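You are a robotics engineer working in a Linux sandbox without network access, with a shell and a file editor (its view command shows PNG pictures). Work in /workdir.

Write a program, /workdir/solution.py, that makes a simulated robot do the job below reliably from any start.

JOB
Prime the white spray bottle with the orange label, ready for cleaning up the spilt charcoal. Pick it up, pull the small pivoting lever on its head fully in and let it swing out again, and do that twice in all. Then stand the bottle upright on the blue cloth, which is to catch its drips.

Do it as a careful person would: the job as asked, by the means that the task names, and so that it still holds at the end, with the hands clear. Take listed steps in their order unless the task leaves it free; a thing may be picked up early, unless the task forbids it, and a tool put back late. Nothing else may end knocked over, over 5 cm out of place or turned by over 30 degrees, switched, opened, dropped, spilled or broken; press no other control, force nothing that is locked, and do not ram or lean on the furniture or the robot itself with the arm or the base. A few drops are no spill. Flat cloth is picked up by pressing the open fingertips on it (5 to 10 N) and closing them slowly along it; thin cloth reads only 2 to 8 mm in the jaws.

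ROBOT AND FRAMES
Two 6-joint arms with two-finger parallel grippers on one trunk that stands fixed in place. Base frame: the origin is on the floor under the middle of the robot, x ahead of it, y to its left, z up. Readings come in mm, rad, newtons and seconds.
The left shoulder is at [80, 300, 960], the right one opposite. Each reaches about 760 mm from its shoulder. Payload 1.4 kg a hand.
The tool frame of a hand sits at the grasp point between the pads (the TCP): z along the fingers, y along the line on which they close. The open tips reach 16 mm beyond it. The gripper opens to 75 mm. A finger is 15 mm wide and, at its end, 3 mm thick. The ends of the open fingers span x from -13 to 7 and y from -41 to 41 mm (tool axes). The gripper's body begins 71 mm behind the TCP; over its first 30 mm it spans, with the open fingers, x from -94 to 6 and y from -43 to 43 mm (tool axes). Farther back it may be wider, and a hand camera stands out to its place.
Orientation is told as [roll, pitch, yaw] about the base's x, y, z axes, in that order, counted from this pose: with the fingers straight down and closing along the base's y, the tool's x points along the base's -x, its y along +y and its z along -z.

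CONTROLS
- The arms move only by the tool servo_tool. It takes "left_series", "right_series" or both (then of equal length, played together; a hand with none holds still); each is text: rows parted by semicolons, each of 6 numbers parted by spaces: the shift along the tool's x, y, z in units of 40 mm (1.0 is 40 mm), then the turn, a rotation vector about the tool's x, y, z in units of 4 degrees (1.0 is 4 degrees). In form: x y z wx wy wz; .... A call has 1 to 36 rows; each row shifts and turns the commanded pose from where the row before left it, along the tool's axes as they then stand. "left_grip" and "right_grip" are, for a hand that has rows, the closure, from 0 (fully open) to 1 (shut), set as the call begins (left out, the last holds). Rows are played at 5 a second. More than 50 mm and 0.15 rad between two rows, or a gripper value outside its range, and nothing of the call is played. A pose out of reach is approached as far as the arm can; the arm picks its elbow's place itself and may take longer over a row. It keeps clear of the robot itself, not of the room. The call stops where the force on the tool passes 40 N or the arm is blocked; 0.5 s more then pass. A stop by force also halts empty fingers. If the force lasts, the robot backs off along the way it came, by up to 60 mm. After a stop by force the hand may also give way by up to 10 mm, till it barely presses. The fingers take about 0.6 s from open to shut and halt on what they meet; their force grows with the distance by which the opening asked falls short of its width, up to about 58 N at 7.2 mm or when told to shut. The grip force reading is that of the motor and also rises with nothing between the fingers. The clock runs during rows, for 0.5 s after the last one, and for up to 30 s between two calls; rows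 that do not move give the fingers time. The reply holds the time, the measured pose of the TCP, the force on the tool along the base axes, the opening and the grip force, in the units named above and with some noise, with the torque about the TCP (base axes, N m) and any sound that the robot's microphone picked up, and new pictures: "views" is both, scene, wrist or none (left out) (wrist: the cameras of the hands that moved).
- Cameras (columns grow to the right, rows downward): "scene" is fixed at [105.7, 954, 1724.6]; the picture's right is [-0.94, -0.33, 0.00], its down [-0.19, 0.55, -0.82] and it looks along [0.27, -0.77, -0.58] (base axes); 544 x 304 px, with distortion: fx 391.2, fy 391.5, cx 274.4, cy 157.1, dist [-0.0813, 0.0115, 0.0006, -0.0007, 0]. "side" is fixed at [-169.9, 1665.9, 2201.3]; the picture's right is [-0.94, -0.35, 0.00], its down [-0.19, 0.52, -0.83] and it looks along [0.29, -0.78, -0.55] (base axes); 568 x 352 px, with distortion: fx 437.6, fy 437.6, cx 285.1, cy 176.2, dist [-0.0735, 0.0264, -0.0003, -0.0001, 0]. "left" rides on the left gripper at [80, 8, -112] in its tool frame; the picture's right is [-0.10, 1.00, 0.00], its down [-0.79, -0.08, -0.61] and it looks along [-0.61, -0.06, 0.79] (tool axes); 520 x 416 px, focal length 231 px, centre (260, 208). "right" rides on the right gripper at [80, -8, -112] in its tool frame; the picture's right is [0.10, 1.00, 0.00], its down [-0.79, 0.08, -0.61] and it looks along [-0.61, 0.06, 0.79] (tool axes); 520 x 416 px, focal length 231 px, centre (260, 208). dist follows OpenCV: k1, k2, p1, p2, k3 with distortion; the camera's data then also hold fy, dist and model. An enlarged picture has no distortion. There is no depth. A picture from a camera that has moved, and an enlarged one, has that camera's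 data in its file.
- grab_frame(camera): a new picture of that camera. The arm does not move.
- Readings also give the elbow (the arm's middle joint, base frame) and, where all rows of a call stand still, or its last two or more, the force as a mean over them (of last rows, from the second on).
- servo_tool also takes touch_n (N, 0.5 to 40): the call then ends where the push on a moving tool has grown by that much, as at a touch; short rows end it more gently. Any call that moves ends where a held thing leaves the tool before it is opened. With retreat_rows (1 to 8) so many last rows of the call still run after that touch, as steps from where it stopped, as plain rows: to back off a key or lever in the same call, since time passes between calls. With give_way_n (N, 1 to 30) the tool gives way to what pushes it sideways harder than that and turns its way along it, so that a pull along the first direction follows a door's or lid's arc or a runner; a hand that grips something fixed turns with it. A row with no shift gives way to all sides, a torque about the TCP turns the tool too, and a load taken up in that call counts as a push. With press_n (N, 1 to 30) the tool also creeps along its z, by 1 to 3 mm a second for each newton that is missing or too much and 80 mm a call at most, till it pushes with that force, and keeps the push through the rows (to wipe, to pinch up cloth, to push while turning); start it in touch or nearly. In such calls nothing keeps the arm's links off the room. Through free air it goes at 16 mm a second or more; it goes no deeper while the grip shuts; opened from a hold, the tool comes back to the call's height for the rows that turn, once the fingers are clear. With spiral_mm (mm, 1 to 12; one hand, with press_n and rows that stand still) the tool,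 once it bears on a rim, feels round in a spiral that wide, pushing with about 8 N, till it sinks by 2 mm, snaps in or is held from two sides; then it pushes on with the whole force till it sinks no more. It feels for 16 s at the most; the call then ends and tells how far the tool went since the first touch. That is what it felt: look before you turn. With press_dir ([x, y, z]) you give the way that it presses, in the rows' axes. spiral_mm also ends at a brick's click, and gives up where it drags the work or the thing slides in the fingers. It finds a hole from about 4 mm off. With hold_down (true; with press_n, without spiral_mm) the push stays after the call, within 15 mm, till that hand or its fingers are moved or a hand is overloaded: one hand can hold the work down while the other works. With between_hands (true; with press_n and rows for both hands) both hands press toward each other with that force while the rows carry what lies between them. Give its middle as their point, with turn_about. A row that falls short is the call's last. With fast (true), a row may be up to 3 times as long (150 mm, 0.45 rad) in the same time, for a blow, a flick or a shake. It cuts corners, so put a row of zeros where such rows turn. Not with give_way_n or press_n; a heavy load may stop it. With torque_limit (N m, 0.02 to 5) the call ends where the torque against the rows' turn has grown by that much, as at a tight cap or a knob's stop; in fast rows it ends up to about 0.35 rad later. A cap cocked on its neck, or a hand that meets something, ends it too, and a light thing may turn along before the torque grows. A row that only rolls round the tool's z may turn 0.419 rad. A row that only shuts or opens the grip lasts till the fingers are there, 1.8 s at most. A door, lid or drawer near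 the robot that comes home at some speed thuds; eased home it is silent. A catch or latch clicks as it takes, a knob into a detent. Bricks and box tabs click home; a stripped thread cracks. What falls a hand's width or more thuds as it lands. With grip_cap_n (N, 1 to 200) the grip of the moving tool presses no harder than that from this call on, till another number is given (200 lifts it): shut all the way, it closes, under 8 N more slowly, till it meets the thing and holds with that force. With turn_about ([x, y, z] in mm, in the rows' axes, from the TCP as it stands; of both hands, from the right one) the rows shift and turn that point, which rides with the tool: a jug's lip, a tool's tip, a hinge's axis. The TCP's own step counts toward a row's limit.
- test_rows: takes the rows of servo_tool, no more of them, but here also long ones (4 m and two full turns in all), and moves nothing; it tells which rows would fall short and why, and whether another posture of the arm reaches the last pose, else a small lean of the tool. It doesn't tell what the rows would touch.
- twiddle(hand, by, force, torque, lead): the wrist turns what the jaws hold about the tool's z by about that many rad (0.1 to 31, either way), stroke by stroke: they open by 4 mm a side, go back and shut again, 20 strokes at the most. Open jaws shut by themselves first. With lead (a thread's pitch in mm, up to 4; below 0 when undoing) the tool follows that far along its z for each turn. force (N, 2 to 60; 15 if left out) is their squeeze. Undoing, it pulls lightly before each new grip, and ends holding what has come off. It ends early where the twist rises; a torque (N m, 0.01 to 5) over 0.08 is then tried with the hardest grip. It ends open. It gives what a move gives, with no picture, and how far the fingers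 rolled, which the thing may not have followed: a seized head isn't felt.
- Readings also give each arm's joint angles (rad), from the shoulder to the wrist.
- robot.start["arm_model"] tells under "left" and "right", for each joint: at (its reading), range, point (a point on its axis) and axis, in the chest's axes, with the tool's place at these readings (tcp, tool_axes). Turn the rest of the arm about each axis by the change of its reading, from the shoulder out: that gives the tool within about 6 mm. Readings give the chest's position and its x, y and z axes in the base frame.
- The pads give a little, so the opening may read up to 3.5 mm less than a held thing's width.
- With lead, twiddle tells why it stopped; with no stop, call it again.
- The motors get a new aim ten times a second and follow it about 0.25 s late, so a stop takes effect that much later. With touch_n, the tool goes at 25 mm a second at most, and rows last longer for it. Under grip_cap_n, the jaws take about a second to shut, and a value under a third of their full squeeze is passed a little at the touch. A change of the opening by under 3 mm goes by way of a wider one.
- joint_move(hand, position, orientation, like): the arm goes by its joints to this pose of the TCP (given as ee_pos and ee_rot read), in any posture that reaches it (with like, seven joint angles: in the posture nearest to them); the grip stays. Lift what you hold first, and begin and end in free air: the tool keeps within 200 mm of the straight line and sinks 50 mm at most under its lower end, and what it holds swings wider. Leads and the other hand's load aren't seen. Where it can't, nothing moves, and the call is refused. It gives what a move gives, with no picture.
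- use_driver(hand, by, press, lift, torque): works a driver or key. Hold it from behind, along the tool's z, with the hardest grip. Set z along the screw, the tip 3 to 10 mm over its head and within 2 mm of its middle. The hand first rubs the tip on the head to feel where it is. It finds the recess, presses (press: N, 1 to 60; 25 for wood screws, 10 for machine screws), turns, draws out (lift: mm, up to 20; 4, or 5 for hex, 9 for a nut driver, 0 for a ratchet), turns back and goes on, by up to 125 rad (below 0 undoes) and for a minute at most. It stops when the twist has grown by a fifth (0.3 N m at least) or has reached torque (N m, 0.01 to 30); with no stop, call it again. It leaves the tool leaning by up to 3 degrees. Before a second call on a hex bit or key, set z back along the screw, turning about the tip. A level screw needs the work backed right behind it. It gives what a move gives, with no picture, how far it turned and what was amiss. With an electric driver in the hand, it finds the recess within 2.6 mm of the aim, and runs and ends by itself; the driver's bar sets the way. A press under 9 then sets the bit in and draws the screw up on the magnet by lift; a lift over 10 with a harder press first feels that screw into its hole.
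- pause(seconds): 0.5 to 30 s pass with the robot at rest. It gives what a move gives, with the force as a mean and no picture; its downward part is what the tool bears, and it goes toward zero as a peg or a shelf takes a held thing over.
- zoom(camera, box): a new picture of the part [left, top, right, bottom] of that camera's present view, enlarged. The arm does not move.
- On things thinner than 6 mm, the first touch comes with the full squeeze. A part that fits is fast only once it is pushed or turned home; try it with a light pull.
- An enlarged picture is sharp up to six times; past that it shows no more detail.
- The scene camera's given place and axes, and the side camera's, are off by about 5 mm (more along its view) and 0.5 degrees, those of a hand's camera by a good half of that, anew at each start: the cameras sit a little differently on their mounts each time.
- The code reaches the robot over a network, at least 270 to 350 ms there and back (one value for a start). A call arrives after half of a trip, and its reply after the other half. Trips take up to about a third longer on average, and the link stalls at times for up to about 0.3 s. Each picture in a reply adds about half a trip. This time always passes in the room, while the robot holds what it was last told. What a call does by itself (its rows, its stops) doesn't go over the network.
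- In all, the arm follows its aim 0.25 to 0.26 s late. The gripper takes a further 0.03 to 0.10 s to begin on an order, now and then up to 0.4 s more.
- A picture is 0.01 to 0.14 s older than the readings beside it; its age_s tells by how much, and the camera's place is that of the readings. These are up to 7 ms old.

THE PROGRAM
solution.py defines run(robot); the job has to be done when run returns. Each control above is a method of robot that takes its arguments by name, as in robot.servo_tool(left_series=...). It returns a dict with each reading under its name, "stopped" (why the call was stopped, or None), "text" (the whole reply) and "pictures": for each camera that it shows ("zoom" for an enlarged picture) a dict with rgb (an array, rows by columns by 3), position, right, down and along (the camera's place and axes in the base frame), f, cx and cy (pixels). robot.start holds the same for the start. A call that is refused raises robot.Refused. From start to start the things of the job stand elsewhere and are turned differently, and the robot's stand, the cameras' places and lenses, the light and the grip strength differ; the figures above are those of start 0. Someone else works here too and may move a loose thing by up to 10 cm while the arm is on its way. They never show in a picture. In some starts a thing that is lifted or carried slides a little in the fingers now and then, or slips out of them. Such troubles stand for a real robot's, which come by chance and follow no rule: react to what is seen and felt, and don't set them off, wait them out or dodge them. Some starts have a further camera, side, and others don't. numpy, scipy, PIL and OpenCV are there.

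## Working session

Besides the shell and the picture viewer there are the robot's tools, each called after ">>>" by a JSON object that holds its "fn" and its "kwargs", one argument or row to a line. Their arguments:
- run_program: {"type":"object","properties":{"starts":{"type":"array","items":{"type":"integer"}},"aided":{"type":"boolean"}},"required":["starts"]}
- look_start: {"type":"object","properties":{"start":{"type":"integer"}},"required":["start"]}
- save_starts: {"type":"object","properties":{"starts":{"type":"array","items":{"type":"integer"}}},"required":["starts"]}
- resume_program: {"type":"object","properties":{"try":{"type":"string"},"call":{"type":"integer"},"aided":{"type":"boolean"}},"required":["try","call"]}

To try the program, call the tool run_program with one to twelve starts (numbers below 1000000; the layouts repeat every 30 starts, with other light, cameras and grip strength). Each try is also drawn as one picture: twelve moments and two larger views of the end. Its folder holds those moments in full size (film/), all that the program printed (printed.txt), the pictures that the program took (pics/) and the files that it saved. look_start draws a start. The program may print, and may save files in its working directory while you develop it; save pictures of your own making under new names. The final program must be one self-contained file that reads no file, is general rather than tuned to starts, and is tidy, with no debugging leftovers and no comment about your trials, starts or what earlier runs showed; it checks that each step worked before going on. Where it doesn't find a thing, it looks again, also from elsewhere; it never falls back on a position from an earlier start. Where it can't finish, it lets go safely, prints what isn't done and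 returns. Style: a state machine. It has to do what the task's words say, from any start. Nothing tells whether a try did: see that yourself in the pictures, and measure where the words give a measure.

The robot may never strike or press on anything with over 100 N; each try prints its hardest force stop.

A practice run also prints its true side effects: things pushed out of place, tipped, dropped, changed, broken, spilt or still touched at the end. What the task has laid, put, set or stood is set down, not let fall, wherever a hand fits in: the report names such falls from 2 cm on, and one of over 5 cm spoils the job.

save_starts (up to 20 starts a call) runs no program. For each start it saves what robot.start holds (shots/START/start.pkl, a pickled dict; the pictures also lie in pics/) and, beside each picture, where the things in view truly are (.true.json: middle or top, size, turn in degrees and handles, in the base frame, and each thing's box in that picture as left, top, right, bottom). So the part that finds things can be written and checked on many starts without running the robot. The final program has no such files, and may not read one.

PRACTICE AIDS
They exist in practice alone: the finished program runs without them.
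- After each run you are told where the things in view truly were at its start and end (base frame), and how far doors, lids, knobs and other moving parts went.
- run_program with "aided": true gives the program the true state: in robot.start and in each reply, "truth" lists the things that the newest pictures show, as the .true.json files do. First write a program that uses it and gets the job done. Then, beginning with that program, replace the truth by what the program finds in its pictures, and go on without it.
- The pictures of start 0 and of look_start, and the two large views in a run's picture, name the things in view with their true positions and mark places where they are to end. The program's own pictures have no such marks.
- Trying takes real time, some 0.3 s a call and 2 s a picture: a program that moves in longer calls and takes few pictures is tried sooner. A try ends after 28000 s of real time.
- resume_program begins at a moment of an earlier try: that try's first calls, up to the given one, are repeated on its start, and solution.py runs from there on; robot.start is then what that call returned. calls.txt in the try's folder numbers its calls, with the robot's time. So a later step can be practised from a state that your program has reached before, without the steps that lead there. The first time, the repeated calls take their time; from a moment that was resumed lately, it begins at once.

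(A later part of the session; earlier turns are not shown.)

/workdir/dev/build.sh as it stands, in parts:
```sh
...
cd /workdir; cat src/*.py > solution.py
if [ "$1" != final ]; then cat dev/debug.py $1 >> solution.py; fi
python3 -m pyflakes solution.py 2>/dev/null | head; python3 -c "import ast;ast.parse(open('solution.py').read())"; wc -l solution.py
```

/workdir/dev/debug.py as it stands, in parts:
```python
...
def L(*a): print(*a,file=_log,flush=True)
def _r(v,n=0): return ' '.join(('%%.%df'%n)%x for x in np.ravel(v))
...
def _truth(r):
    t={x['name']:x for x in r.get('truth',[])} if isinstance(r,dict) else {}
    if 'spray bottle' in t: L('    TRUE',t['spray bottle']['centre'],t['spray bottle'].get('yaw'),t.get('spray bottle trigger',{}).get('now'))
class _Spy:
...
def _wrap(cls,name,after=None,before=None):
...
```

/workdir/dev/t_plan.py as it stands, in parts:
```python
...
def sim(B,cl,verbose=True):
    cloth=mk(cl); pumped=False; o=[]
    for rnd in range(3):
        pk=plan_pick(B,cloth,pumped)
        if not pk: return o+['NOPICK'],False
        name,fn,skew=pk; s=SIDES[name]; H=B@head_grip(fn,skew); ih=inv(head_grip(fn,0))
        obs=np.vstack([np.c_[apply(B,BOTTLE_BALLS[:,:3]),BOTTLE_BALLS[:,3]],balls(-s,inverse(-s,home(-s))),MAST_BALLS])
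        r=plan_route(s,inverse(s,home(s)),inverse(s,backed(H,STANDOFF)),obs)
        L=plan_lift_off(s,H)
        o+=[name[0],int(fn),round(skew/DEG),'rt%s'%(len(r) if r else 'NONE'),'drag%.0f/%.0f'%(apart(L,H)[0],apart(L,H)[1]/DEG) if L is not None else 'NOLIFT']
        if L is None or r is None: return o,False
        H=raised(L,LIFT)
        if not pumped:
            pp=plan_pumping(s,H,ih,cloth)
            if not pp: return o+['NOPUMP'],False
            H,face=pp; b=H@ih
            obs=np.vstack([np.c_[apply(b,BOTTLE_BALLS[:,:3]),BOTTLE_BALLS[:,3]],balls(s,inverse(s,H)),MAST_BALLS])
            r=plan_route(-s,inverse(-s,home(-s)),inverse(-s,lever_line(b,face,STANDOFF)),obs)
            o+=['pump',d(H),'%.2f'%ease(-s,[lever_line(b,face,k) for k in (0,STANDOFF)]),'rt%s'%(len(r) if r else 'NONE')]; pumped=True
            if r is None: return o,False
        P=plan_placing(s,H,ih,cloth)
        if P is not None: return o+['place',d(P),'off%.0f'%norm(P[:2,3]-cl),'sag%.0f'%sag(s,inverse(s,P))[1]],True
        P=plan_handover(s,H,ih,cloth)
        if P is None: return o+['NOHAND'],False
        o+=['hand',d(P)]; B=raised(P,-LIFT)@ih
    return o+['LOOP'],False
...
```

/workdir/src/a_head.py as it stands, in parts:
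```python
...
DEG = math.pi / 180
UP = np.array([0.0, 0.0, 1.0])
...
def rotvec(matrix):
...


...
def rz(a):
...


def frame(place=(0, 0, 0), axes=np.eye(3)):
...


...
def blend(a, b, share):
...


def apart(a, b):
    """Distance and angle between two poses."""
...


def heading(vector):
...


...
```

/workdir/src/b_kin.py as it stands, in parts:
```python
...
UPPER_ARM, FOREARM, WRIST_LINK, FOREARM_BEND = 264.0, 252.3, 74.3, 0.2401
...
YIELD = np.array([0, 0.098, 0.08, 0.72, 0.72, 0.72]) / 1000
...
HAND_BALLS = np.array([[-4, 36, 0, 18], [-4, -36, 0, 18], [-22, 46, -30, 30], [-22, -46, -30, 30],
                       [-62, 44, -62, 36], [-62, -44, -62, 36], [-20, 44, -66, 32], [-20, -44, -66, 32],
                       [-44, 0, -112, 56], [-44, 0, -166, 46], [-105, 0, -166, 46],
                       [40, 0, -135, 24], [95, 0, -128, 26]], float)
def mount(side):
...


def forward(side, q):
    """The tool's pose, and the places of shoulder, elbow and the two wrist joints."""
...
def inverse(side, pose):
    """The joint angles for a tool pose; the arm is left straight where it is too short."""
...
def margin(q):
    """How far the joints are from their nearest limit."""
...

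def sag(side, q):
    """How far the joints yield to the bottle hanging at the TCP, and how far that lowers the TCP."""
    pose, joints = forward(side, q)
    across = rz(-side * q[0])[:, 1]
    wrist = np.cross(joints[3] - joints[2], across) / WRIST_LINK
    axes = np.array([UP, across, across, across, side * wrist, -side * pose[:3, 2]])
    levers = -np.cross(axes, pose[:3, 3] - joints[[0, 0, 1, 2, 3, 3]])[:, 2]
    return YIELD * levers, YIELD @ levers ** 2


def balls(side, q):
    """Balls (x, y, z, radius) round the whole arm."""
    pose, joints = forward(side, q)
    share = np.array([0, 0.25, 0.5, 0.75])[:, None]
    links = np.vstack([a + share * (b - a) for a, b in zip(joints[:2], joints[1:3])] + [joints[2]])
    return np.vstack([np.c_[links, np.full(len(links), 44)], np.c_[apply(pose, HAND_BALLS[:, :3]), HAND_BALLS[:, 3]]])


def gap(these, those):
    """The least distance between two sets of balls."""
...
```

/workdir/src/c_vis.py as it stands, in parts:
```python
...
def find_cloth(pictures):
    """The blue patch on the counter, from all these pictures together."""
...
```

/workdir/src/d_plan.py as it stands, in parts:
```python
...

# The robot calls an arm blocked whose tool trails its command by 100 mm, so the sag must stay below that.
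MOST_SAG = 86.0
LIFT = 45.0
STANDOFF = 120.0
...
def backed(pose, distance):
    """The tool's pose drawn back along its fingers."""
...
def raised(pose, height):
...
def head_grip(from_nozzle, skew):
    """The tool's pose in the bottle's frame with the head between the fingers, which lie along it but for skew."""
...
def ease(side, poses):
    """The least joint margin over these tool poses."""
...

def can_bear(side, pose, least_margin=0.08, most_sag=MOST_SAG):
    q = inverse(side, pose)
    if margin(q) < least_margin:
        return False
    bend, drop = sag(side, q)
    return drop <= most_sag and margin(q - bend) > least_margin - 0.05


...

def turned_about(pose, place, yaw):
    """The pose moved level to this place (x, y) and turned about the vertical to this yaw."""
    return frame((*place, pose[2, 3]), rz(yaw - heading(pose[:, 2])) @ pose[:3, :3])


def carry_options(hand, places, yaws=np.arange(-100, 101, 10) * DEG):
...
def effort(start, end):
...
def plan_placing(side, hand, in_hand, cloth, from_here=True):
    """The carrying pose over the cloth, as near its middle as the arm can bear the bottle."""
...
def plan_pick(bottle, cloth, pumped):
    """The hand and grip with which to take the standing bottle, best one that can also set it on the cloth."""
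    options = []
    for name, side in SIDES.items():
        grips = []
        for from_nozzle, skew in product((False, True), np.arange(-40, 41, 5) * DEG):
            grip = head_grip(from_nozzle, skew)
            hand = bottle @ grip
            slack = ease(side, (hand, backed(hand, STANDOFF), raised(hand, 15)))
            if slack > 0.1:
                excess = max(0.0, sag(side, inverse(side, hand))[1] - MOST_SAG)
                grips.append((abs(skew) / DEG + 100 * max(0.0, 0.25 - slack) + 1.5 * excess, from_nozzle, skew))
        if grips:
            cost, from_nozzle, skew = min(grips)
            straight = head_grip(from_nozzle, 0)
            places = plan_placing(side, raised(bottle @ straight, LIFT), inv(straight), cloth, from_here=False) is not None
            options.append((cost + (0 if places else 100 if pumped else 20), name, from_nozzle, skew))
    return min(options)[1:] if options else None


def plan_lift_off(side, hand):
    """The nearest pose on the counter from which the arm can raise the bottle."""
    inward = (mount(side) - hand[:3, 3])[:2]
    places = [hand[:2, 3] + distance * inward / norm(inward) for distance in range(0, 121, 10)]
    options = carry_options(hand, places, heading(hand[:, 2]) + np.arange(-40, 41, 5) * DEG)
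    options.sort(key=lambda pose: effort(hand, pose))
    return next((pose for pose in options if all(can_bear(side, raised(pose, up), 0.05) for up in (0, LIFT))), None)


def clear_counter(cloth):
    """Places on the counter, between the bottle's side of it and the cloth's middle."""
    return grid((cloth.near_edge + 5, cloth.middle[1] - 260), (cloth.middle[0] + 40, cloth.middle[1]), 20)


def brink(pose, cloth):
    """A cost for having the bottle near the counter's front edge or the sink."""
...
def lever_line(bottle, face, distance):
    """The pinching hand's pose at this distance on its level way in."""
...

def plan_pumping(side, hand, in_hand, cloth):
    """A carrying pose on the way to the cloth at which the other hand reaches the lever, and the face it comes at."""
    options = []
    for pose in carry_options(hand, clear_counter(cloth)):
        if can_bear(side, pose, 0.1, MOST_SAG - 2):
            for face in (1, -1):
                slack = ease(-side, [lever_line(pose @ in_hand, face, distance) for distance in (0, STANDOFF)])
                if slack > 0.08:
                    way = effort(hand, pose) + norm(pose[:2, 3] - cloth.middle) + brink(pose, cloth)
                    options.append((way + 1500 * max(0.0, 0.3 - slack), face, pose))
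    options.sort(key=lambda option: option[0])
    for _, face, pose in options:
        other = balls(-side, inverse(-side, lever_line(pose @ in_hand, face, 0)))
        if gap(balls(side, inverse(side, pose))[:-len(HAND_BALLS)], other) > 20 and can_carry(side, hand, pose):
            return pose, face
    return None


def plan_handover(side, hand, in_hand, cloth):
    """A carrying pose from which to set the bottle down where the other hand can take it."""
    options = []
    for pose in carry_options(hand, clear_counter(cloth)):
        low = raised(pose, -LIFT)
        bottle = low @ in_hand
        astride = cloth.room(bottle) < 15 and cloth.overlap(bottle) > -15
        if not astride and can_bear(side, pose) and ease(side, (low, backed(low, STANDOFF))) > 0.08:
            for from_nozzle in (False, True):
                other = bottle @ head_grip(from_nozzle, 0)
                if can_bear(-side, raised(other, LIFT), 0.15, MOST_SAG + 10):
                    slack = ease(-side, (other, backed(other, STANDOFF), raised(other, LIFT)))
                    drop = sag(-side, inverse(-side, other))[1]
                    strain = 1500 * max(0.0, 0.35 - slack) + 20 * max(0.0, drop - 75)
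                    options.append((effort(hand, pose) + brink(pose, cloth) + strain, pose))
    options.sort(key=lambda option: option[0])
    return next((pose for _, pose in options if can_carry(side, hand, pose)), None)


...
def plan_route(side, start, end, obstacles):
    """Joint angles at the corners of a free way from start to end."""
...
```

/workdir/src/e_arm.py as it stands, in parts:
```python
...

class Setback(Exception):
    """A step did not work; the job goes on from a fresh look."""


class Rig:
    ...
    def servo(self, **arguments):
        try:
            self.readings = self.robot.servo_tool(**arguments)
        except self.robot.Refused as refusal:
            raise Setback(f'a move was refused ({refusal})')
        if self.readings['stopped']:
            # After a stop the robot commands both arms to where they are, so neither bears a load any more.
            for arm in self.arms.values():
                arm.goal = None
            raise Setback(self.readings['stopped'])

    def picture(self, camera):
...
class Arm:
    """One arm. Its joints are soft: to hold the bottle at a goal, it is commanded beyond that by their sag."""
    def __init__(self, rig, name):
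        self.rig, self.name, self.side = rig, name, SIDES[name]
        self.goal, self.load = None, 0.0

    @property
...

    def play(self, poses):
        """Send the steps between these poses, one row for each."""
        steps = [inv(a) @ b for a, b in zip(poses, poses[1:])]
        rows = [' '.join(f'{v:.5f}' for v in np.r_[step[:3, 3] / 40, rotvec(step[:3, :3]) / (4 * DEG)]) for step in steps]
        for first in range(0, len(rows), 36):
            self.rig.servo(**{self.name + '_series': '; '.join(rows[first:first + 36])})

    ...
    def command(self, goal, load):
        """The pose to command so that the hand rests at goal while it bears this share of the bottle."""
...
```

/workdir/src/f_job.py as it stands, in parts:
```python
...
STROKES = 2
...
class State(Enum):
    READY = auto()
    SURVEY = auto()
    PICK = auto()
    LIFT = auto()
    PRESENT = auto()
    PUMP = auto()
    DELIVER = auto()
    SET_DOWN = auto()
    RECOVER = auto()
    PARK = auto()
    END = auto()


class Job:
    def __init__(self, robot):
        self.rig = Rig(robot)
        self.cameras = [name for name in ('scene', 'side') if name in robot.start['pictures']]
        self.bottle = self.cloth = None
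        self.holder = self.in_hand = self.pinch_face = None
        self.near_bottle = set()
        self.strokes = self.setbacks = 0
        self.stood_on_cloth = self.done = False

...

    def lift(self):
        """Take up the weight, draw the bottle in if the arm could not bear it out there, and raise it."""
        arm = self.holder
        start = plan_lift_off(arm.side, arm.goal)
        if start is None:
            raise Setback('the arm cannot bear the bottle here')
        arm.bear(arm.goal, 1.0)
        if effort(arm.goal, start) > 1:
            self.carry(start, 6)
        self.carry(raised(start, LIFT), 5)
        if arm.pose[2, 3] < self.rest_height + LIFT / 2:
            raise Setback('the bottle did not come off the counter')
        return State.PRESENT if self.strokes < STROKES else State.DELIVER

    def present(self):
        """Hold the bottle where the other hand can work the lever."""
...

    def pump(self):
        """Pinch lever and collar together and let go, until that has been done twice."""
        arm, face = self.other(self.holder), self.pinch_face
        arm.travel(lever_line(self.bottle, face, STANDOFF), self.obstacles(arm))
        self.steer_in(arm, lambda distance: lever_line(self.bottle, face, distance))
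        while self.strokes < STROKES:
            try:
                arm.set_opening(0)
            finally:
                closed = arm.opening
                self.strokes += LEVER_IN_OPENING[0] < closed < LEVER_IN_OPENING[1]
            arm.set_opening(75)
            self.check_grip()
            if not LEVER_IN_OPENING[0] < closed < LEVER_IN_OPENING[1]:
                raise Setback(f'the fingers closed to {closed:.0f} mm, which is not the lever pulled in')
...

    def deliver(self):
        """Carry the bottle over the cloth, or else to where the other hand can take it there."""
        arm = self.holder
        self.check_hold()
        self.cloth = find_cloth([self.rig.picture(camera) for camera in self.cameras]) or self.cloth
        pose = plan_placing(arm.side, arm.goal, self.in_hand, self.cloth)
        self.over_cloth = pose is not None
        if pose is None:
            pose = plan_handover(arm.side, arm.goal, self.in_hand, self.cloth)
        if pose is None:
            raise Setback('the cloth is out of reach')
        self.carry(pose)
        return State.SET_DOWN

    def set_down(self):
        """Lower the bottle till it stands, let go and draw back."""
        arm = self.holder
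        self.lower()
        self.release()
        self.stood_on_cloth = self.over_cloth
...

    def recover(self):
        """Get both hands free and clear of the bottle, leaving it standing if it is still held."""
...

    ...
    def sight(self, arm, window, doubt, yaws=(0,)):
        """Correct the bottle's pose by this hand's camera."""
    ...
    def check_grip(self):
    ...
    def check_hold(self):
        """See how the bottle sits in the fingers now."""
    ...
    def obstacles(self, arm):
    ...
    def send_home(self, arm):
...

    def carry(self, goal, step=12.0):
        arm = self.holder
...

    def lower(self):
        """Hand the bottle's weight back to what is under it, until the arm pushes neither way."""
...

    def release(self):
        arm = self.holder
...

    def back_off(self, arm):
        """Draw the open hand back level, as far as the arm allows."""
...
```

```bash
cd /workdir; python3 - <<'EOF'
import re
s=open('src/b_kin.py').read()
a=s.index("def sag("); b=s.index("def balls(")
s=s[:a]+'''def sag(side, q):
    """How far the joints yield to the bottle hanging at the TCP, and the angle by which that tips the tool."""
    pose, joints = forward(side, q)
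    across = rz(-side * q[0])[:, 1]
    wrist = np.cross(joints[3] - joints[2], across) / WRIST_LINK
    axes = np.array([UP, across, across, across, side * wrist, -side * pose[:3, 2]])
    bend = -YIELD * np.cross(axes, pose[:3, 3] - joints[[0, 0, 1, 2, 3, 3]])[:, 2]
    return bend, norm(bend @ axes)


'''+s[b:]
open('src/b_kin.py','w').write(s)

s=open('src/d_plan.py').read()
s=s.replace('''# The robot calls an arm blocked whose tool trails its command by 100 mm, so the sag must stay below that.
MOST_SAG = 86.0
''','''# An arm counts as blocked if a call ends with the tool 0.3 rad off its command. So the bottle is held at
# rest only where the sag leaves room for the joints' friction; on the way it may be more.
MOST_SAG_AT_REST = 13 * DEG
''')
a=s.index("def can_bear("); b=s.index("def turned_about(")
s=s[:a]+'''def can_bear(side, pose, least_margin=0.12):
    q = inverse(side, pose)
    return margin(q) > least_margin and margin(q - sag(side, q)[0]) > least_margin - 0.06


def can_carry(side, start, end):
    return all(can_bear(side, blend(start, end, share), 0.07) for share in np.linspace(0.125, 1, 8))


'''+s[b:]
s=s.replace('''            slack = ease(side, (hand, backed(hand, STANDOFF), raised(hand, 15)))
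            if slack > 0.1:
                excess = max(0.0, sag(side, inverse(side, hand))[1] - MOST_SAG)
                grips.append((abs(skew) / DEG + 100 * max(0.0, 0.25 - slack) + 1.5 * excess, from_nozzle, skew))
''','''            slack = ease(side, (hand, backed(hand, STANDOFF), raised(hand, LIFT / 2)))
            if slack > 0.08:
                grips.append((abs(skew) / DEG + 100 * max(0.0, 0.3 - slack), from_nozzle, skew))
''')
a=s.index("def plan_lift_off("); b=s.index("def clear_counter(")
s=s[:a]+'''def plan_lift_off(side, hand):
    """The pose to which to raise the bottle: straight up, or drawn in and turned as the arm's reach requires."""
    inward = (mount(side) - hand[:3, 3])[:2]
    places = [hand[:2, 3] + distance * inward / norm(inward) for distance in range(0, 81, 10)]
    options = carry_options(raised(hand, LIFT), places, heading(hand[:, 2]) + np.arange(-30, 31, 5) * DEG)
    options.sort(key=lambda pose: effort(hand, pose))
    return next((pose for pose in options if can_bear(side, pose, 0.1)), None)


'''+s[b:]
a=s.index("def plan_pumping("); b=s.index("def plan_handover(")
s=s[:a]+'''def plan_holding(side, hand, in_hand, cloth, to_pump):
    """A pose on the way to the cloth at which to hold the bottle, and the face at which the other hand can pump."""
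    options = []
    for pose in carry_options(hand, clear_counter(cloth)):
        if can_bear(side, pose, 0.15) and sag(side, inverse(side, pose))[1] < MOST_SAG_AT_REST:
            way = effort(hand, pose) + norm(pose[:2, 3] - cloth.middle) + brink(pose, cloth)
            for face in (1, -1):
                slack = ease(-side, [lever_line(pose @ in_hand, face, distance) for distance in (0, STANDOFF)])
                if slack > 0.08 or not to_pump:
                    options.append((way + to_pump * 1500 * max(0.0, 0.3 - slack), face, pose))
    options.sort(key=lambda option: option[0])
    for _, face, pose in options:
        links = balls(side, inverse(side, pose))[:-len(HAND_BALLS)]
        other = balls(-side, inverse(-side, lever_line(pose @ in_hand, face, 0)))
        if (gap(links, other) > 20 or not to_pump) and can_carry(side, hand, pose):
            return pose, face
    return None


'''+s[b:]
a=s.index("                other = bottle @ head_grip(from_nozzle, 0)"); b=s.index("    options.sort(key=lambda option: option[0])\n    return next((pose for _, pose in options if can_carry")
s=s[:a]+'''                other = bottle @ head_grip(from_nozzle, 0)
                slack = ease(-side, (other, backed(other, STANDOFF), raised(other, LIFT)))
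                if slack > 0.15:
                    options.append((effort(hand, pose) + brink(pose, cloth) + 1500 * max(0.0, 0.4 - slack), pose))
'''+s[b:]
open('src/d_plan.py','w').write(s)

s=open('src/e_arm.py').read()
s=s.replace("                arm.goal = None\n            raise","                arm.aim = arm.goal = None\n            raise")
s=s.replace("        self.goal, self.load = None, 0.0\n","        self.aim = self.goal = None\n        self.load = 0.0\n")
a=s.index("    def play(")
s=s[:a]+'''    def commanded(self):
        """The pose that the arm was last told to take."""
        if self.aim is None:
            self.aim = self.pose
        return self.aim

    def play(self, poses):
        """Command these poses in turn, one row for each."""
        steps = [inv(a) @ b for a, b in zip([self.commanded()] + poses, poses)]
        rows = [' '.join(f'{v:.5f}' for v in np.r_[step[:3, 3] / 40, rotvec(step[:3, :3]) / (4 * DEG)]) for step in steps]
        self.aim = poses[-1]
        for first in range(0, len(rows), MOST_ROWS):
            self.rig.servo(**{self.name + '_series': '; '.join(rows[first:first + MOST_ROWS])})

    def set_opening(self, opening):
        self.rig.servo(**{self.name + '_series': '; '.join(['0 0 0 0 0 0'] * 4), self.name + '_grip': 1 - opening / 75})

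    def line(self, target, step=15.0):
        """Move the empty hand straight to the target, commanded beyond it by as much as it trails now."""
        start, now = self.commanded(), self.pose
        end = frame(start[:3, 3] + target[:3, 3] - now[:3, 3], target[:3, :3] @ now[:3, :3].T @ start[:3, :3])
        distance, angle = apart(start, end)
        count = int(max(distance / step, angle / 0.08)) + 1
        self.play([blend(start, end, share) for share in np.linspace(0, 1, count + 1)[1:]])

    def travel(self, target, obstacles):
        """Move the empty hand to the target by its joints, round the obstacles."""
        route = plan_route(self.side, inverse(self.side, self.commanded()), inverse(self.side, target), obstacles)
        if route is None:
            raise Setback(f'no free way for the {self.name} arm')
        poses = []
        for start, end in zip(route, route[1:]):
            fine = [forward(self.side, q)[0] for q in np.linspace(start, end, 41)]
            distance, angle = np.max([apart(a, b) for a, b in zip(fine, fine[1:])], 0) * 40
            count = int(max(distance / 40, angle / 0.13, np.abs(end - start).max() / 0.13)) + 1
            poses += [forward(self.side, q)[0] for q in np.linspace(start, end, count + 1)[1:]]
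            poses.append(poses[-1])
        self.play(poses)

    def bear(self, *legs):
        """Move the holding hand in one call. Each leg is (goal, share of the weight borne there, mm a row)."""
        ends = [(self.goal, self.load)] + [leg[:2] for leg in legs]
        lengths = np.array([(effort(a, b) + 50 * abs(now - then)) / leg[2]
                            for (a, then), (b, now), leg in zip(ends, ends[1:], legs)])
        counts = (lengths * min(1.0, (MOST_ROWS - len(legs)) / max(lengths.sum(), 1.0))).astype(int) + 1
        poses = []
        for (a, then), (b, now), count in zip(ends, ends[1:], counts):
            for share in np.linspace(0, 1, count + 1)[1:]:
                q = inverse(self.side, blend(a, b, share))
                poses.append(forward(self.side, q - (then + share * (now - then)) * sag(self.side, q)[0])[0])
        self.goal, self.load = ends[-1]
        self.play(poses)

'''
s=s.replace("class Setback(","MOST_ROWS = 36\n\n\nclass Setback(")
open('src/e_arm.py','w').write(s)

s=open('src/f_job.py').read()
s=s.replace("    PRESENT = auto()\n","").replace("    SET_DOWN = auto()\n","")
a=s.index("    def lift(self)"); b=s.index("    def pump(self)")
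s=s[:a]+'''    def lift(self):
        """Take up the weight, raise the bottle and hold it where the other hand can work the lever."""
        arm, to_pump = self.holder, self.strokes < STROKES
        up = plan_lift_off(arm.side, arm.goal)
        plan = None if up is None else plan_holding(arm.side, up, self.in_hand, self.cloth, to_pump)
        if plan is None:
            raise Setback('there is no place to hold the bottle')
        pose, self.pinch_face = plan
        arm.bear((arm.goal, 1.0, 10), (up, 1.0, 7), (pose, 1.0, 12))
        self.check_hold()
        if arm.pose[2, 3] < self.rest_height + LIFT / 2:
            raise Setback('the bottle did not come off the counter')
        return State.PUMP if to_pump else State.DELIVER

'''+s[b:]
a=s.index("    def deliver(self)"); b=s.index("    def recover(self)")
s=s[:a]+'''    def deliver(self):
        """Stand the bottle on the cloth, or else where the other hand can take it there."""
        arm = self.holder
        self.check_hold()
        self.cloth = find_cloth([self.rig.picture(camera) for camera in self.cameras]) or self.cloth
        over_cloth = plan_placing(arm.side, arm.goal, self.in_hand, self.cloth)
        pose = over_cloth if over_cloth is not None else plan_handover(arm.side, arm.goal, self.in_hand, self.cloth)
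        if pose is None:
            raise Setback('the cloth is out of reach')
        self.set_down(pose)
        self.release()
        self.stood_on_cloth = over_cloth is not None
        self.back_off(arm)
        self.send_home(arm)
        return State.SURVEY

'''+s[b:]
s=s.replace("                self.lower()\n            self.release()","                self.set_down(holder.goal)\n            self.release()")
a=s.index("    def carry(self"); b=s.index("    def release(self)")
s=s[:a]+'''    def set_down(self, above):
        """Carry the bottle to this pose, lower it and hand its weight back, until the arm pushes neither way."""
        arm = self.holder
        down = raised(above, self.rest_height - 3 - above[2, 3])
        arm.bear((above, arm.load, 12), (down, arm.load, 6), (down, 0.0, 9))
        for _ in range(3):
            if apart(arm.pose, arm.goal)[0] > 4:
                arm.bear((arm.pose, 0.0, 6))
        self.check_grip()
        self.bottle = arm.pose @ self.in_hand

'''+s[b:]
s=s.replace('''        arm = self.holder
        self.sight(arm, 20, (6''','''        arm = self.holder
        self.check_grip()
        self.bottle = arm.pose @ self.in_hand
        self.sight(arm, 20, (6''')
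s=s.replace("        self.holder = self.in_hand = self.pinch_face = None","        self.holder = self.in_hand = self.rest_height = self.pinch_face = None")
open('src/f_job.py','w').write(s)

s=open('dev/debug.py').read()
s=re.sub(r"_wrap\(Arm,'bear'.*\n","""_wrap(Arm,'bear',after=lambda a,o,*x,**k:L('     err',_r(a.pose[:3,3]-a.goal[:3,3]),'%.1f'%(apart(a.pose,a.goal)[1]/DEG),'lead %.0f %.1f'%(apart(a.pose,a.aim)[0],apart(a.pose,a.aim)[1]/DEG),'model %.1f'%(a.load*sag(a.side,inverse(a.side,a.goal))[1]/DEG),'margin %.2f'%margin(a.joints)))
_play=Arm.play; _fr=[]
def _pl(a,poses):
    q0=a.joints; a0=a.commanded(); _play(a,poses); _fr.append((a.name,a.load,q0,a.joints,inverse(a.side,a0),inverse(a.side,a.aim),len(poses))); _pk.dump(_fr,open('friction.pkl','wb'))
Arm.play=_pl
""",s)
s=s.replace("    if 'spray bottle' in t: L(","    if 'spray bottle' in t and _last[0]!=(k:=(t['spray bottle']['centre'],t.get('spray bottle trigger',{}).get('now'))):\n        _last[0]=k; L(").replace("_n=[0];","_n=[0]; _last=[0];")
open('dev/debug.py','w').write(s)

s=open('dev/t_plan.py').read()
s=s.replace("'drag%.0f/%.0f'%(apart(L,H)[0],","'drag%.0f/%.0f'%(norm((L-H)[:2,3]),").replace("H=raised(L,LIFT)\n        if not pumped:\n            pp=plan_pumping(s,H,ih,cloth)","H=L\n        if True:\n            pp=plan_holding(s,H,ih,cloth,not pumped)")
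s=s.replace("'rt%s'%(len(r) if r else 'NONE')]; pumped=True\n            if r is None: return o,False","'rt%s'%(len(r) if r else 'NONE')]\n            if r is None and not pumped: return o,False\n            pumped=True").replace("'sag%.0f'%sag(s,inverse(s,P))[1]","'m%.2f'%margin(inverse(s,P))")
open('dev/t_plan.py','w').write(s)
EOF
python3 dev/t_plan.py
```

```text
0 [572  78] r 0 0 rt2 drag0/0 pump (575,-42,60) 0.41 rt2 place (572,78,50) off0 m0.25 0.4s
1 [522 178] r 0 0 rt2 drag10/0 pump (545,58,70) 0.43 rt2 place (510,166,50) off17 m0.18 0.3s
2 [672 128] r 0 0 rt2 drag0/0 pump (615,-72,60) 0.44 rt2 hand (575,-52,-20) l 0 0 rt2 drag0/0 pump (615,48,10) -1.12 rtNONE place (672,128,-0) off0 m0.24 1.6s
3 [522  78] r 0 -25 rt2 drag10/0 pump (545,-42,60) 0.40 rt2 place (522,78,60) off0 m0.54 0.4s
4 [622 178] r 0 0 rt2 drag0/0 pump (605,-42,60) 0.42 rt2 hand (565,-2,-0) l 0 0 rt2 drag0/0 pump (565,-2,10) -1.11 rtNONE place (622,178,10) off0 m0.67 2.0s
5 [672 128] r 0 0 rt2 drag0/0 pump (615,-72,60) 0.44 rt2 hand (575,-52,-20) l 0 0 rt2 drag0/0 pump (615,48,10) -1.12 rtNONE place (672,128,0) off0 m0.24 1.8s
6 [522 128] l 0 -10 rt2 drag0/0 pump (525,108,-50) 0.41 rt2 place (522,128,-50) off0 m0.80 0.4s
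7 [572 128] r 0 0 rt2 drag0/0 pump (595,-32,60) 0.41 rt2 place (560,116,40) off17 m0.15 0.3s
8 [572 178] r 1 0 rt2 drag0/0 pump (515,-22,60) 0.41 rt2 place (536,142,50) off51 m0.13 0.3s
9 [522 128] r 0 0 rt2 drag0/0 pump (545,48,70) 0.42 rt2 place (522,128,60) off0 m0.29 0.4s
10 [572 128] r 1 0 rt2 drag0/0 pump (575,-72,60) 0.40 rt2 place (560,116,40) off17 m0.15 0.3s
11 [572  78] r 1 0 rt2 drag0/0 pump (555,-42,60) 0.40 rt2 place (572,78,50) off0 m0.25 0.4s
12 [572 178] r 0 15 rt2 drag0/0 pump (555,-42,60) 0.40 rt2 place (536,142,50) off51 m0.13 0.3s
13 [572  78] l 1 0 rt2 drag10/0 pump (555,38,-60) 0.40 rt2 place (572,78,-60) off0 m0.60 0.3s
14 [522 128] r 1 0 rt2 drag0/0 pump (545,-32,60) 0.40 rt2 place (522,128,60) off0 m0.29 0.4s
15 [572  78] r 1 0 rt2 drag0/0 pump (575,-42,60) 0.40 rt2 place (572,78,50) off0 m0.25 0.4s
16 [572 128] l 1 0 rt2 drag0/0 pump (575,128,-50) 0.44 rt2 place (572,128,-50) off0 m0.78 0.3s
17 [572 128] r 1 0 rt2 drag0/0 pump (535,-72,60) 0.38 rt2 place (560,116,40) off17 m0.15 0.3s
18 [522 178] l 0 0 rt2 drag0/0 pump (525,178,-40) 0.43 rt2 place (522,178,-40) off0 m0.90 0.4s
19 [572 178] r 1 5 rt2 drag0/0 pump (575,-42,60) 0.40 rt2 place (536,142,50) off51 m0.13 0.3s
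20 [622 178] r 1 0 rt2 drag0/0 pump (565,-42,60) 0.40 rt2 hand (565,-42,-10) l 1 0 rt2 drag0/0 pump (565,-42,0) -0.53 rt3 place (622,178,0) off0 m0.75 1.3s
21 [522 128] NOPICK 0.0s
22 [572 178] l 1 5 rt2 drag10/0 pump (515,-82,-80) 0.32 rt2 place (572,178,-60) off0 m0.46 0.5s
23 [572 128] l 0 10 rt2 drag10/0 pump (515,-52,-80) 0.32 rt2 place (572,128,-70) off0 m0.37 0.4s
24 [522 178] r 0 0 rt2 drag0/0 pump (545,58,70) 0.43 rt2 place (510,166,50) off17 m0.18 0.4s
25 [572  78] r 0 0 rt2 drag0/0 pump (595,-42,60) 0.41 rt2 place (572,78,50) off0 m0.25 0.4s
26 [522 128] r 0 0 rt2 drag0/0 pump (505,-72,60) 0.39 rt2 place (522,128,60) off0 m0.29 0.5s
27 [572  78] r 1 -40 rt2 drag0/0 pump (555,-42,60) 0.40 rt2 place (572,78,50) off0 m0.25 0.5s
28 [572 178] l 0 0 rt2 drag0/0 pump (515,-62,-80) 0.34 rt2 place (572,178,-60) off0 m0.46 0.5s
29 [572 128] r 0 0 rt2 drag0/0 pump (595,-32,60) 0.41 rt2 place (560,116,40) off17 m0.15 0.3s
```

```bash
cd /workdir; ls; ls src dev runs | head -80; wc -l src/*
```

```text
dev
pics
runs
shots
solution.py
src
start0
dev:
S.pkl
ba.py
build.sh
calib0.py
cover.py
debug.py
exp1_body.py
exp2_body.py
exp3_body.py
exp4_body.py
exp5_body.py
exp6_body.py
kin.py
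kin_lib.py
lib.py
m0.png
m12.png
m24.png
mont.py
rect.py
rect2.py
summ.py
t_find.py
t_plan.py
v.png
views.pkl
vis.py
x_block.py

runs:
003_start11
003_start25
004_start25
005_start18
005_start8
006_start0
006_start17
007_start0
008_start0
009_start0
010_start0
011_start0
012_start0
013_start30
013_start47
014_start47

src:
a_head.py
b_kin.py
c_vis.py
d_plan.py
e_arm.py
f_job.py
   83 src/a_head.py
   76 src/b_kin.py
  323 src/c_vis.py
  194 src/d_plan.py
  113 src/e_arm.py
  282 src/f_job.py
 1071 total
```

```bash
cd /workdir; cat src/a_head.py src/b_kin.py src/d_plan.py
```

```text
"""Prime the spray bottle and stand it on the cloth.

One hand lifts the bottle by its head. The other comes from the side and pinches lever and collar
together, twice. Then the bottle is stood on the cloth, by the other hand if the first cannot reach.
Lengths are in mm and angles in rad; a pose is a 4 x 4 matrix in the base frame. The bottle's own
frame lies in the middle of its foot, with x along the nozzle and z up.
"""
import math
from collections import namedtuple
from enum import Enum, auto
from itertools import product

import cv2
import numpy as np
from numpy.linalg import inv, norm
from scipy.spatial.transform import Rotation

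DEG = math.pi / 180
UP = np.array([0.0, 0.0, 1.0])
COUNTER = 910.0


# ---------------------------------------------------------------- poses

def rot(vector):
    return Rotation.from_rotvec(vector).as_matrix()


def rotvec(matrix):
    return Rotation.from_matrix(matrix).as_rotvec()


def rx(a):
    c, s = math.cos(a), math.sin(a)
    return np.array([[1, 0, 0], [0, c, -s], [0, s, c]])


def ry(a):
    c, s = math.cos(a), math.sin(a)
    return np.array([[c, 0, s], [0, 1, 0], [-s, 0, c]])


def rz(a):
    c, s = math.cos(a), math.sin(a)
    return np.array([[c, -s, 0], [s, c, 0], [0, 0, 1]])


def frame(place=(0, 0, 0), axes=np.eye(3)):
    pose = np.eye(4)
    pose[:3, :3], pose[:3, 3] = axes, place
    return pose


def apply(pose, points):
    return np.asarray(points) @ pose[:3, :3].T + pose[:3, 3]


def blend(a, b, share):
    turn = rotvec(a[:3, :3].T @ b[:3, :3])
    return frame(a[:3, 3] + share * (b[:3, 3] - a[:3, 3]), a[:3, :3] @ rot(share * turn))


def apart(a, b):
    """Distance and angle between two poses."""
    cosine = (np.sum(a[:3, :3] * b[:3, :3]) - 1) / 2
    return norm(a[:3, 3] - b[:3, 3]), math.acos(min(1.0, max(-1.0, cosine)))


def heading(vector):
    return math.atan2(vector[1], vector[0])


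def wrap(angle):
    return (angle + math.pi) % (2 * math.pi) - math.pi


FINGERS_DOWN = np.diag([-1.0, 1.0, -1.0])


def pointing(yaw, dip):
    """Tool axes with the fingers heading along yaw, dipping below level, the camera underneath."""
    return rz(yaw) @ ry(dip - math.pi / 2) @ FINGERS_DOWN


# ---------------------------------------------------------------- arm geometry

SIDES = {'left': 1, 'right': -1}
UPPER_ARM, FOREARM, WRIST_LINK, FOREARM_BEND = 264.0, 252.3, 74.3, 0.2401
WRIST_TO_TCP = np.array([43.9, 0, 165.7])
LIMITS = np.array([[-2.583, 3.019], [-1.536, 2.059], [FOREARM_BEND + 0.25, 3.054],
                   [-1.536, 1.536], [0.035, 3.107], [-2.059, 2.059]])
# How far each joint yields to the full bottle, in rad for each mm of lever.
YIELD = np.array([0, 0.098, 0.08, 0.72, 0.72, 0.72]) / 1000
# Balls (x, y, z, radius in tool axes) round the open fingers, the gripper, its camera and the wrist.
HAND_BALLS = np.array([[-4, 36, 0, 18], [-4, -36, 0, 18], [-22, 46, -30, 30], [-22, -46, -30, 30],
                       [-62, 44, -62, 36], [-62, -44, -62, 36], [-20, 44, -66, 32], [-20, -44, -66, 32],
                       [-44, 0, -112, 56], [-44, 0, -166, 46], [-105, 0, -166, 46],
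                       [40, 0, -135, 24], [95, 0, -128, 26]], float)


def mount(side):
    return np.array([60.0, 300.0 * side, 960.0])


def forward(side, q):
    """The tool's pose, and the places of shoulder, elbow and the two wrist joints."""
    plane, pitch = rz(-side * q[0]), q[1] + q[2] + q[3]
    angles = np.array([math.pi / 2, q[1], q[1] + q[2] - FOREARM_BEND, pitch])
    links = np.array([20, UPPER_ARM, FOREARM, WRIST_LINK])[:, None] * (
        np.outer(np.sin(angles), plane[:, 0]) + np.outer(np.cos(angles), UP))
    joints = mount(side) + np.cumsum(links, 0)
    axes = plane @ ry(pitch) @ rx(-side * (q[4] - math.pi / 2)) @ rz(-side * q[5])
    return frame(joints[3] + axes @ WRIST_TO_TCP, axes), joints


def inverse(side, pose):
    """The joint angles for a tool pose; the arm is left straight where it is too short."""
    wrist = pose[:3, 3] - pose[:3, :3] @ WRIST_TO_TCP - mount(side)
    swing = heading(wrist)
    axes = rz(-swing) @ pose[:3, :3]
    pitch = (math.atan2(axes[0, 2], axes[2, 2]) + 1.2) % (2 * math.pi) - 1.2
    out = math.hypot(wrist[0], wrist[1]) - 20 - WRIST_LINK * math.sin(pitch)
    up = wrist[2] - WRIST_LINK * math.cos(pitch)
    cosine = (out ** 2 + up ** 2 - UPPER_ARM ** 2 - FOREARM ** 2) / (2 * UPPER_ARM * FOREARM)
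    elbow = math.acos(min(1.0, max(-1.0, cosine)))
    shoulder = math.atan2(out, up) - math.atan2(FOREARM * math.sin(elbow), UPPER_ARM + FOREARM * math.cos(elbow))
    elbow += FOREARM_BEND
    return np.array([-side * swing, shoulder, elbow, pitch - shoulder - elbow,
                     math.pi / 2 + side * math.asin(min(1.0, max(-1.0, axes[1, 2]))),
                     -side * math.atan2(axes[1, 0], axes[1, 1])])


def margin(q):
    """How far the joints are from their nearest limit."""
    return min((q - LIMITS[:, 0]).min(), (LIMITS[:, 1] - q).min())


def sag(side, q):
    """How far the joints yield to the bottle hanging at the TCP, and the angle by which that tips the tool."""
    pose, joints = forward(side, q)
    across = rz(-side * q[0])[:, 1]
    wrist = np.cross(joints[3] - joints[2], across) / WRIST_LINK
    axes = np.array([UP, across, across, across, side * wrist, -side * pose[:3, 2]])
    bend = -YIELD * np.cross(axes, pose[:3, 3] - joints[[0, 0, 1, 2, 3, 3]])[:, 2]
    return bend, norm(bend @ axes)


def balls(side, q):
    """Balls (x, y, z, radius) round the whole arm."""
    pose, joints = forward(side, q)
    share = np.array([0, 0.25, 0.5, 0.75])[:, None]
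    links = np.vstack([a + share * (b - a) for a, b in zip(joints[:2], joints[1:3])] + [joints[2]])
    return np.vstack([np.c_[links, np.full(len(links), 44)], np.c_[apply(pose, HAND_BALLS[:, :3]), HAND_BALLS[:, 3]]])


def gap(these, those):
    """The least distance between two sets of balls."""
    return (norm(these[:, None, :3] - those[:, :3], axis=2) - these[:, 3:] - those[:, 3]).min()


# ---------------------------------------------------------------- planning

# An arm counts as blocked if a call ends with the tool 0.3 rad off its command. So the bottle is held at
# rest only where the sag leaves room for the joints' friction; on the way it may be more.
MOST_SAG_AT_REST = 13 * DEG
LIFT = 45.0
STANDOFF = 120.0
MAST_BALLS = np.array([[-40 + 18 * k, 0, 950 + 100 * k, 75] for k in range(8)], float)


def home(side):
    return frame((320, 310 * side, 1150), pointing(0, 10 * DEG))


def backed(pose, distance):
    """The tool's pose drawn back along its fingers."""
    return pose @ frame((0, 0, -distance))


def raised(pose, height):
    return frame(height * UP) @ pose


def head_grip(from_nozzle, skew):
    """The tool's pose in the bottle's frame with the head between the fingers, which lie along it but for skew."""
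    pivot, tcp = (14, 2) if from_nozzle else (-5, 5)
    return frame((pivot, 0, 251), rz(skew)) @ frame((tcp - pivot, 0, 0), pointing(math.pi * from_nozzle, 6 * DEG))


def lever_grip(face):
    """The tool's pose in the bottle's frame for pinching lever and collar, coming at this face (1 or -1).

    The fingers slope up, so that their broad backs pass under the head and under the other hand.
    """
    return frame((16.5, 3 * face, 204), pointing(-face * math.pi / 2, -23 * DEG))


def ease(side, poses):
    """The least joint margin over these tool poses."""
    return min(margin(inverse(side, pose)) for pose in poses)


def can_bear(side, pose, least_margin=0.12):
    q = inverse(side, pose)
    return margin(q) > least_margin and margin(q - sag(side, q)[0]) > least_margin - 0.06


def can_carry(side, start, end):
    return all(can_bear(side, blend(start, end, share), 0.07) for share in np.linspace(0.125, 1, 8))


def turned_about(pose, place, yaw):
    """The pose moved level to this place (x, y) and turned about the vertical to this yaw."""
    return frame((*place, pose[2, 3]), rz(yaw - heading(pose[:, 2])) @ pose[:3, :3])


def carry_options(hand, places, yaws=np.arange(-100, 101, 10) * DEG):
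    return [turned_about(hand, place, yaw) for place, yaw in product(places, yaws)]


def grid(low, high, step):
    return [np.array(place) for place in product(*(np.arange(a, b + 1, step) for a, b in zip(low, high)))]


def effort(start, end):
    distance, angle = apart(start, end)
    return distance + 100 * angle


def plan_placing(side, hand, in_hand, cloth, from_here=True):
    """The carrying pose over the cloth, as near its middle as the arm can bear the bottle."""
    places = [place for place in grid(cloth.middle - 60, cloth.middle + 60, 12) if norm(place - cloth.middle) < 56]
    options = carry_options(hand, places)
    options.sort(key=lambda pose: 8 * norm(pose[:2, 3] - cloth.middle) + 100 * apart(hand, pose)[1])
    for pose in options:
        low = raised(pose, -LIFT)
        if (can_bear(side, pose) and cloth.room(pose @ in_hand) > 25 and ease(side, (low, backed(low, STANDOFF))) > 0.08
                and (not from_here or can_carry(side, hand, pose))):
            return pose
    return None


def plan_pick(bottle, cloth, pumped):
    """The hand and grip with which to take the standing bottle, best one that can also set it on the cloth."""
    options = []
    for name, side in SIDES.items():
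        grips = []
        for from_nozzle, skew in product((False, True), np.arange(-40, 41, 5) * DEG):
            grip = head_grip(from_nozzle, skew)
            hand = bottle @ grip
            slack = ease(side, (hand, backed(hand, STANDOFF), raised(hand, LIFT / 2)))
            if slack > 0.08:
                grips.append((abs(skew) / DEG + 100 * max(0.0, 0.3 - slack), from_nozzle, skew))
        if grips:
            cost, from_nozzle, skew = min(grips)
            straight = head_grip(from_nozzle, 0)
            places = plan_placing(side, raised(bottle @ straight, LIFT), inv(straight), cloth, from_here=False) is not None
            options.append((cost + (0 if places else 100 if pumped else 20), name, from_nozzle, skew))
    return min(options)[1:] if options else None


def plan_lift_off(side, hand):
    """The pose to which to raise the bottle: straight up, or drawn in and turned as the arm's reach requires."""
    inward = (mount(side) - hand[:3, 3])[:2]
    places = [hand[:2, 3] + distance * inward / norm(inward) for distance in range(0, 81, 10)]
    options = carry_options(raised(hand, LIFT), places, heading(hand[:, 2]) + np.arange(-30, 31, 5) * DEG)
    options.sort(key=lambda pose: effort(hand, pose))
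    return next((pose for pose in options if can_bear(side, pose, 0.1)), None)


def clear_counter(cloth):
    """Places on the counter, between the bottle's side of it and the cloth's middle."""
    return grid((cloth.near_edge + 5, cloth.middle[1] - 260), (cloth.middle[0] + 40, cloth.middle[1]), 20)


def brink(pose, cloth):
    """A cost for having the bottle near the counter's front edge or the sink."""
    return 4 * max(0.0, cloth.near_edge + 60 - pose[0, 3]) + 2 * max(0.0, -80 - pose[1, 3])


def lever_line(bottle, face, distance):
    """The pinching hand's pose at this distance on its level way in."""
    return bottle @ frame((0, face * distance, 0)) @ lever_grip(face)


def plan_holding(side, hand, in_hand, cloth, to_pump):
    """A pose on the way to the cloth at which to hold the bottle, and the face at which the other hand can pump."""
    options = []
    for pose in carry_options(hand, clear_counter(cloth)):
        if can_bear(side, pose, 0.15) and sag(side, inverse(side, pose))[1] < MOST_SAG_AT_REST:
            way = effort(hand, pose) + norm(pose[:2, 3] - cloth.middle) + brink(pose, cloth)
            for face in (1, -1):
                slack = ease(-side, [lever_line(pose @ in_hand, face, distance) for distance in (0, STANDOFF)])
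                if slack > 0.08 or not to_pump:
                    options.append((way + to_pump * 1500 * max(0.0, 0.3 - slack), face, pose))
    options.sort(key=lambda option: option[0])
    for _, face, pose in options:
        links = balls(side, inverse(side, pose))[:-len(HAND_BALLS)]
        other = balls(-side, inverse(-side, lever_line(pose @ in_hand, face, 0)))
        if (gap(links, other) > 20 or not to_pump) and can_carry(side, hand, pose):
            return pose, face
    return None


def plan_handover(side, hand, in_hand, cloth):
    """A carrying pose from which to set the bottle down where the other hand can take it."""
    options = []
    for pose in carry_options(hand, clear_counter(cloth)):
        low = raised(pose, -LIFT)
        bottle = low @ in_hand
        astride = cloth.room(bottle) < 15 and cloth.overlap(bottle) > -15
        if not astride and can_bear(side, pose) and ease(side, (low, backed(low, STANDOFF))) > 0.08:
            for from_nozzle in (False, True):
                other = bottle @ head_grip(from_nozzle, 0)
                slack = ease(-side, (other, backed(other, STANDOFF), raised(other, LIFT)))
                if slack > 0.15:
                    options.append((effort(hand, pose) + brink(pose, cloth) + 1500 * max(0.0, 0.4 - slack), pose))
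    options.sort(key=lambda option: option[0])
    return next((pose for _, pose in options if can_carry(side, hand, pose)), None)


def clearance(side, q, obstacles):
    """How far the arm stays from these balls, the counter, the things at its back and the cupboard over it."""
    own = balls(side, q)
    x, z, radius = own[:, 0], own[:, 2], own[:, 3]
    over_counter = np.maximum(z - COUNTER, 300 - x) - radius
    over_things = np.maximum(z - COUNTER - 100, 680 - x) - radius
    under_cupboard = np.maximum(COUNTER + 500 - z, 600 - x) - radius
    return min(gap(own, obstacles), over_counter.min(), over_things.min(), under_cupboard.min())


def plan_route(side, start, end, obstacles):
    """Joint angles at the corners of a free way from start to end."""
    needed = min(25.0, clearance(side, start, obstacles) - 3, clearance(side, end, obstacles) - 3)

    def free(a, b):
        steps = int(np.abs(b - a).max() / 0.05) + 2
        return all(clearance(side, q, obstacles) > needed for q in np.linspace(a, b, steps)[1:])

    if free(start, end):
        return [start, end]
    rest = inverse(side, home(side))
    draws = np.random.default_rng(0).normal(0, 0.4, (300, 6))
    corners = [rest] + [q for q in np.vstack([(start + end) / 2 + draws[:150], rest + draws[150:]]) if margin(q) > 0.1]
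    corners.sort(key=lambda q: norm(q - start) + norm(q - end))
    corners = [q for q in corners if clearance(side, q, obstacles) > needed]
    first = [q for q in corners if free(start, q)]
    for q in first:
        if free(q, end):
            return [start, q, end]
    last = [q for q in corners if free(end, q)]
    return next(([start, a, b, end] for a, b in product(first[:15], last[:15]) if free(a, b)), None)
```

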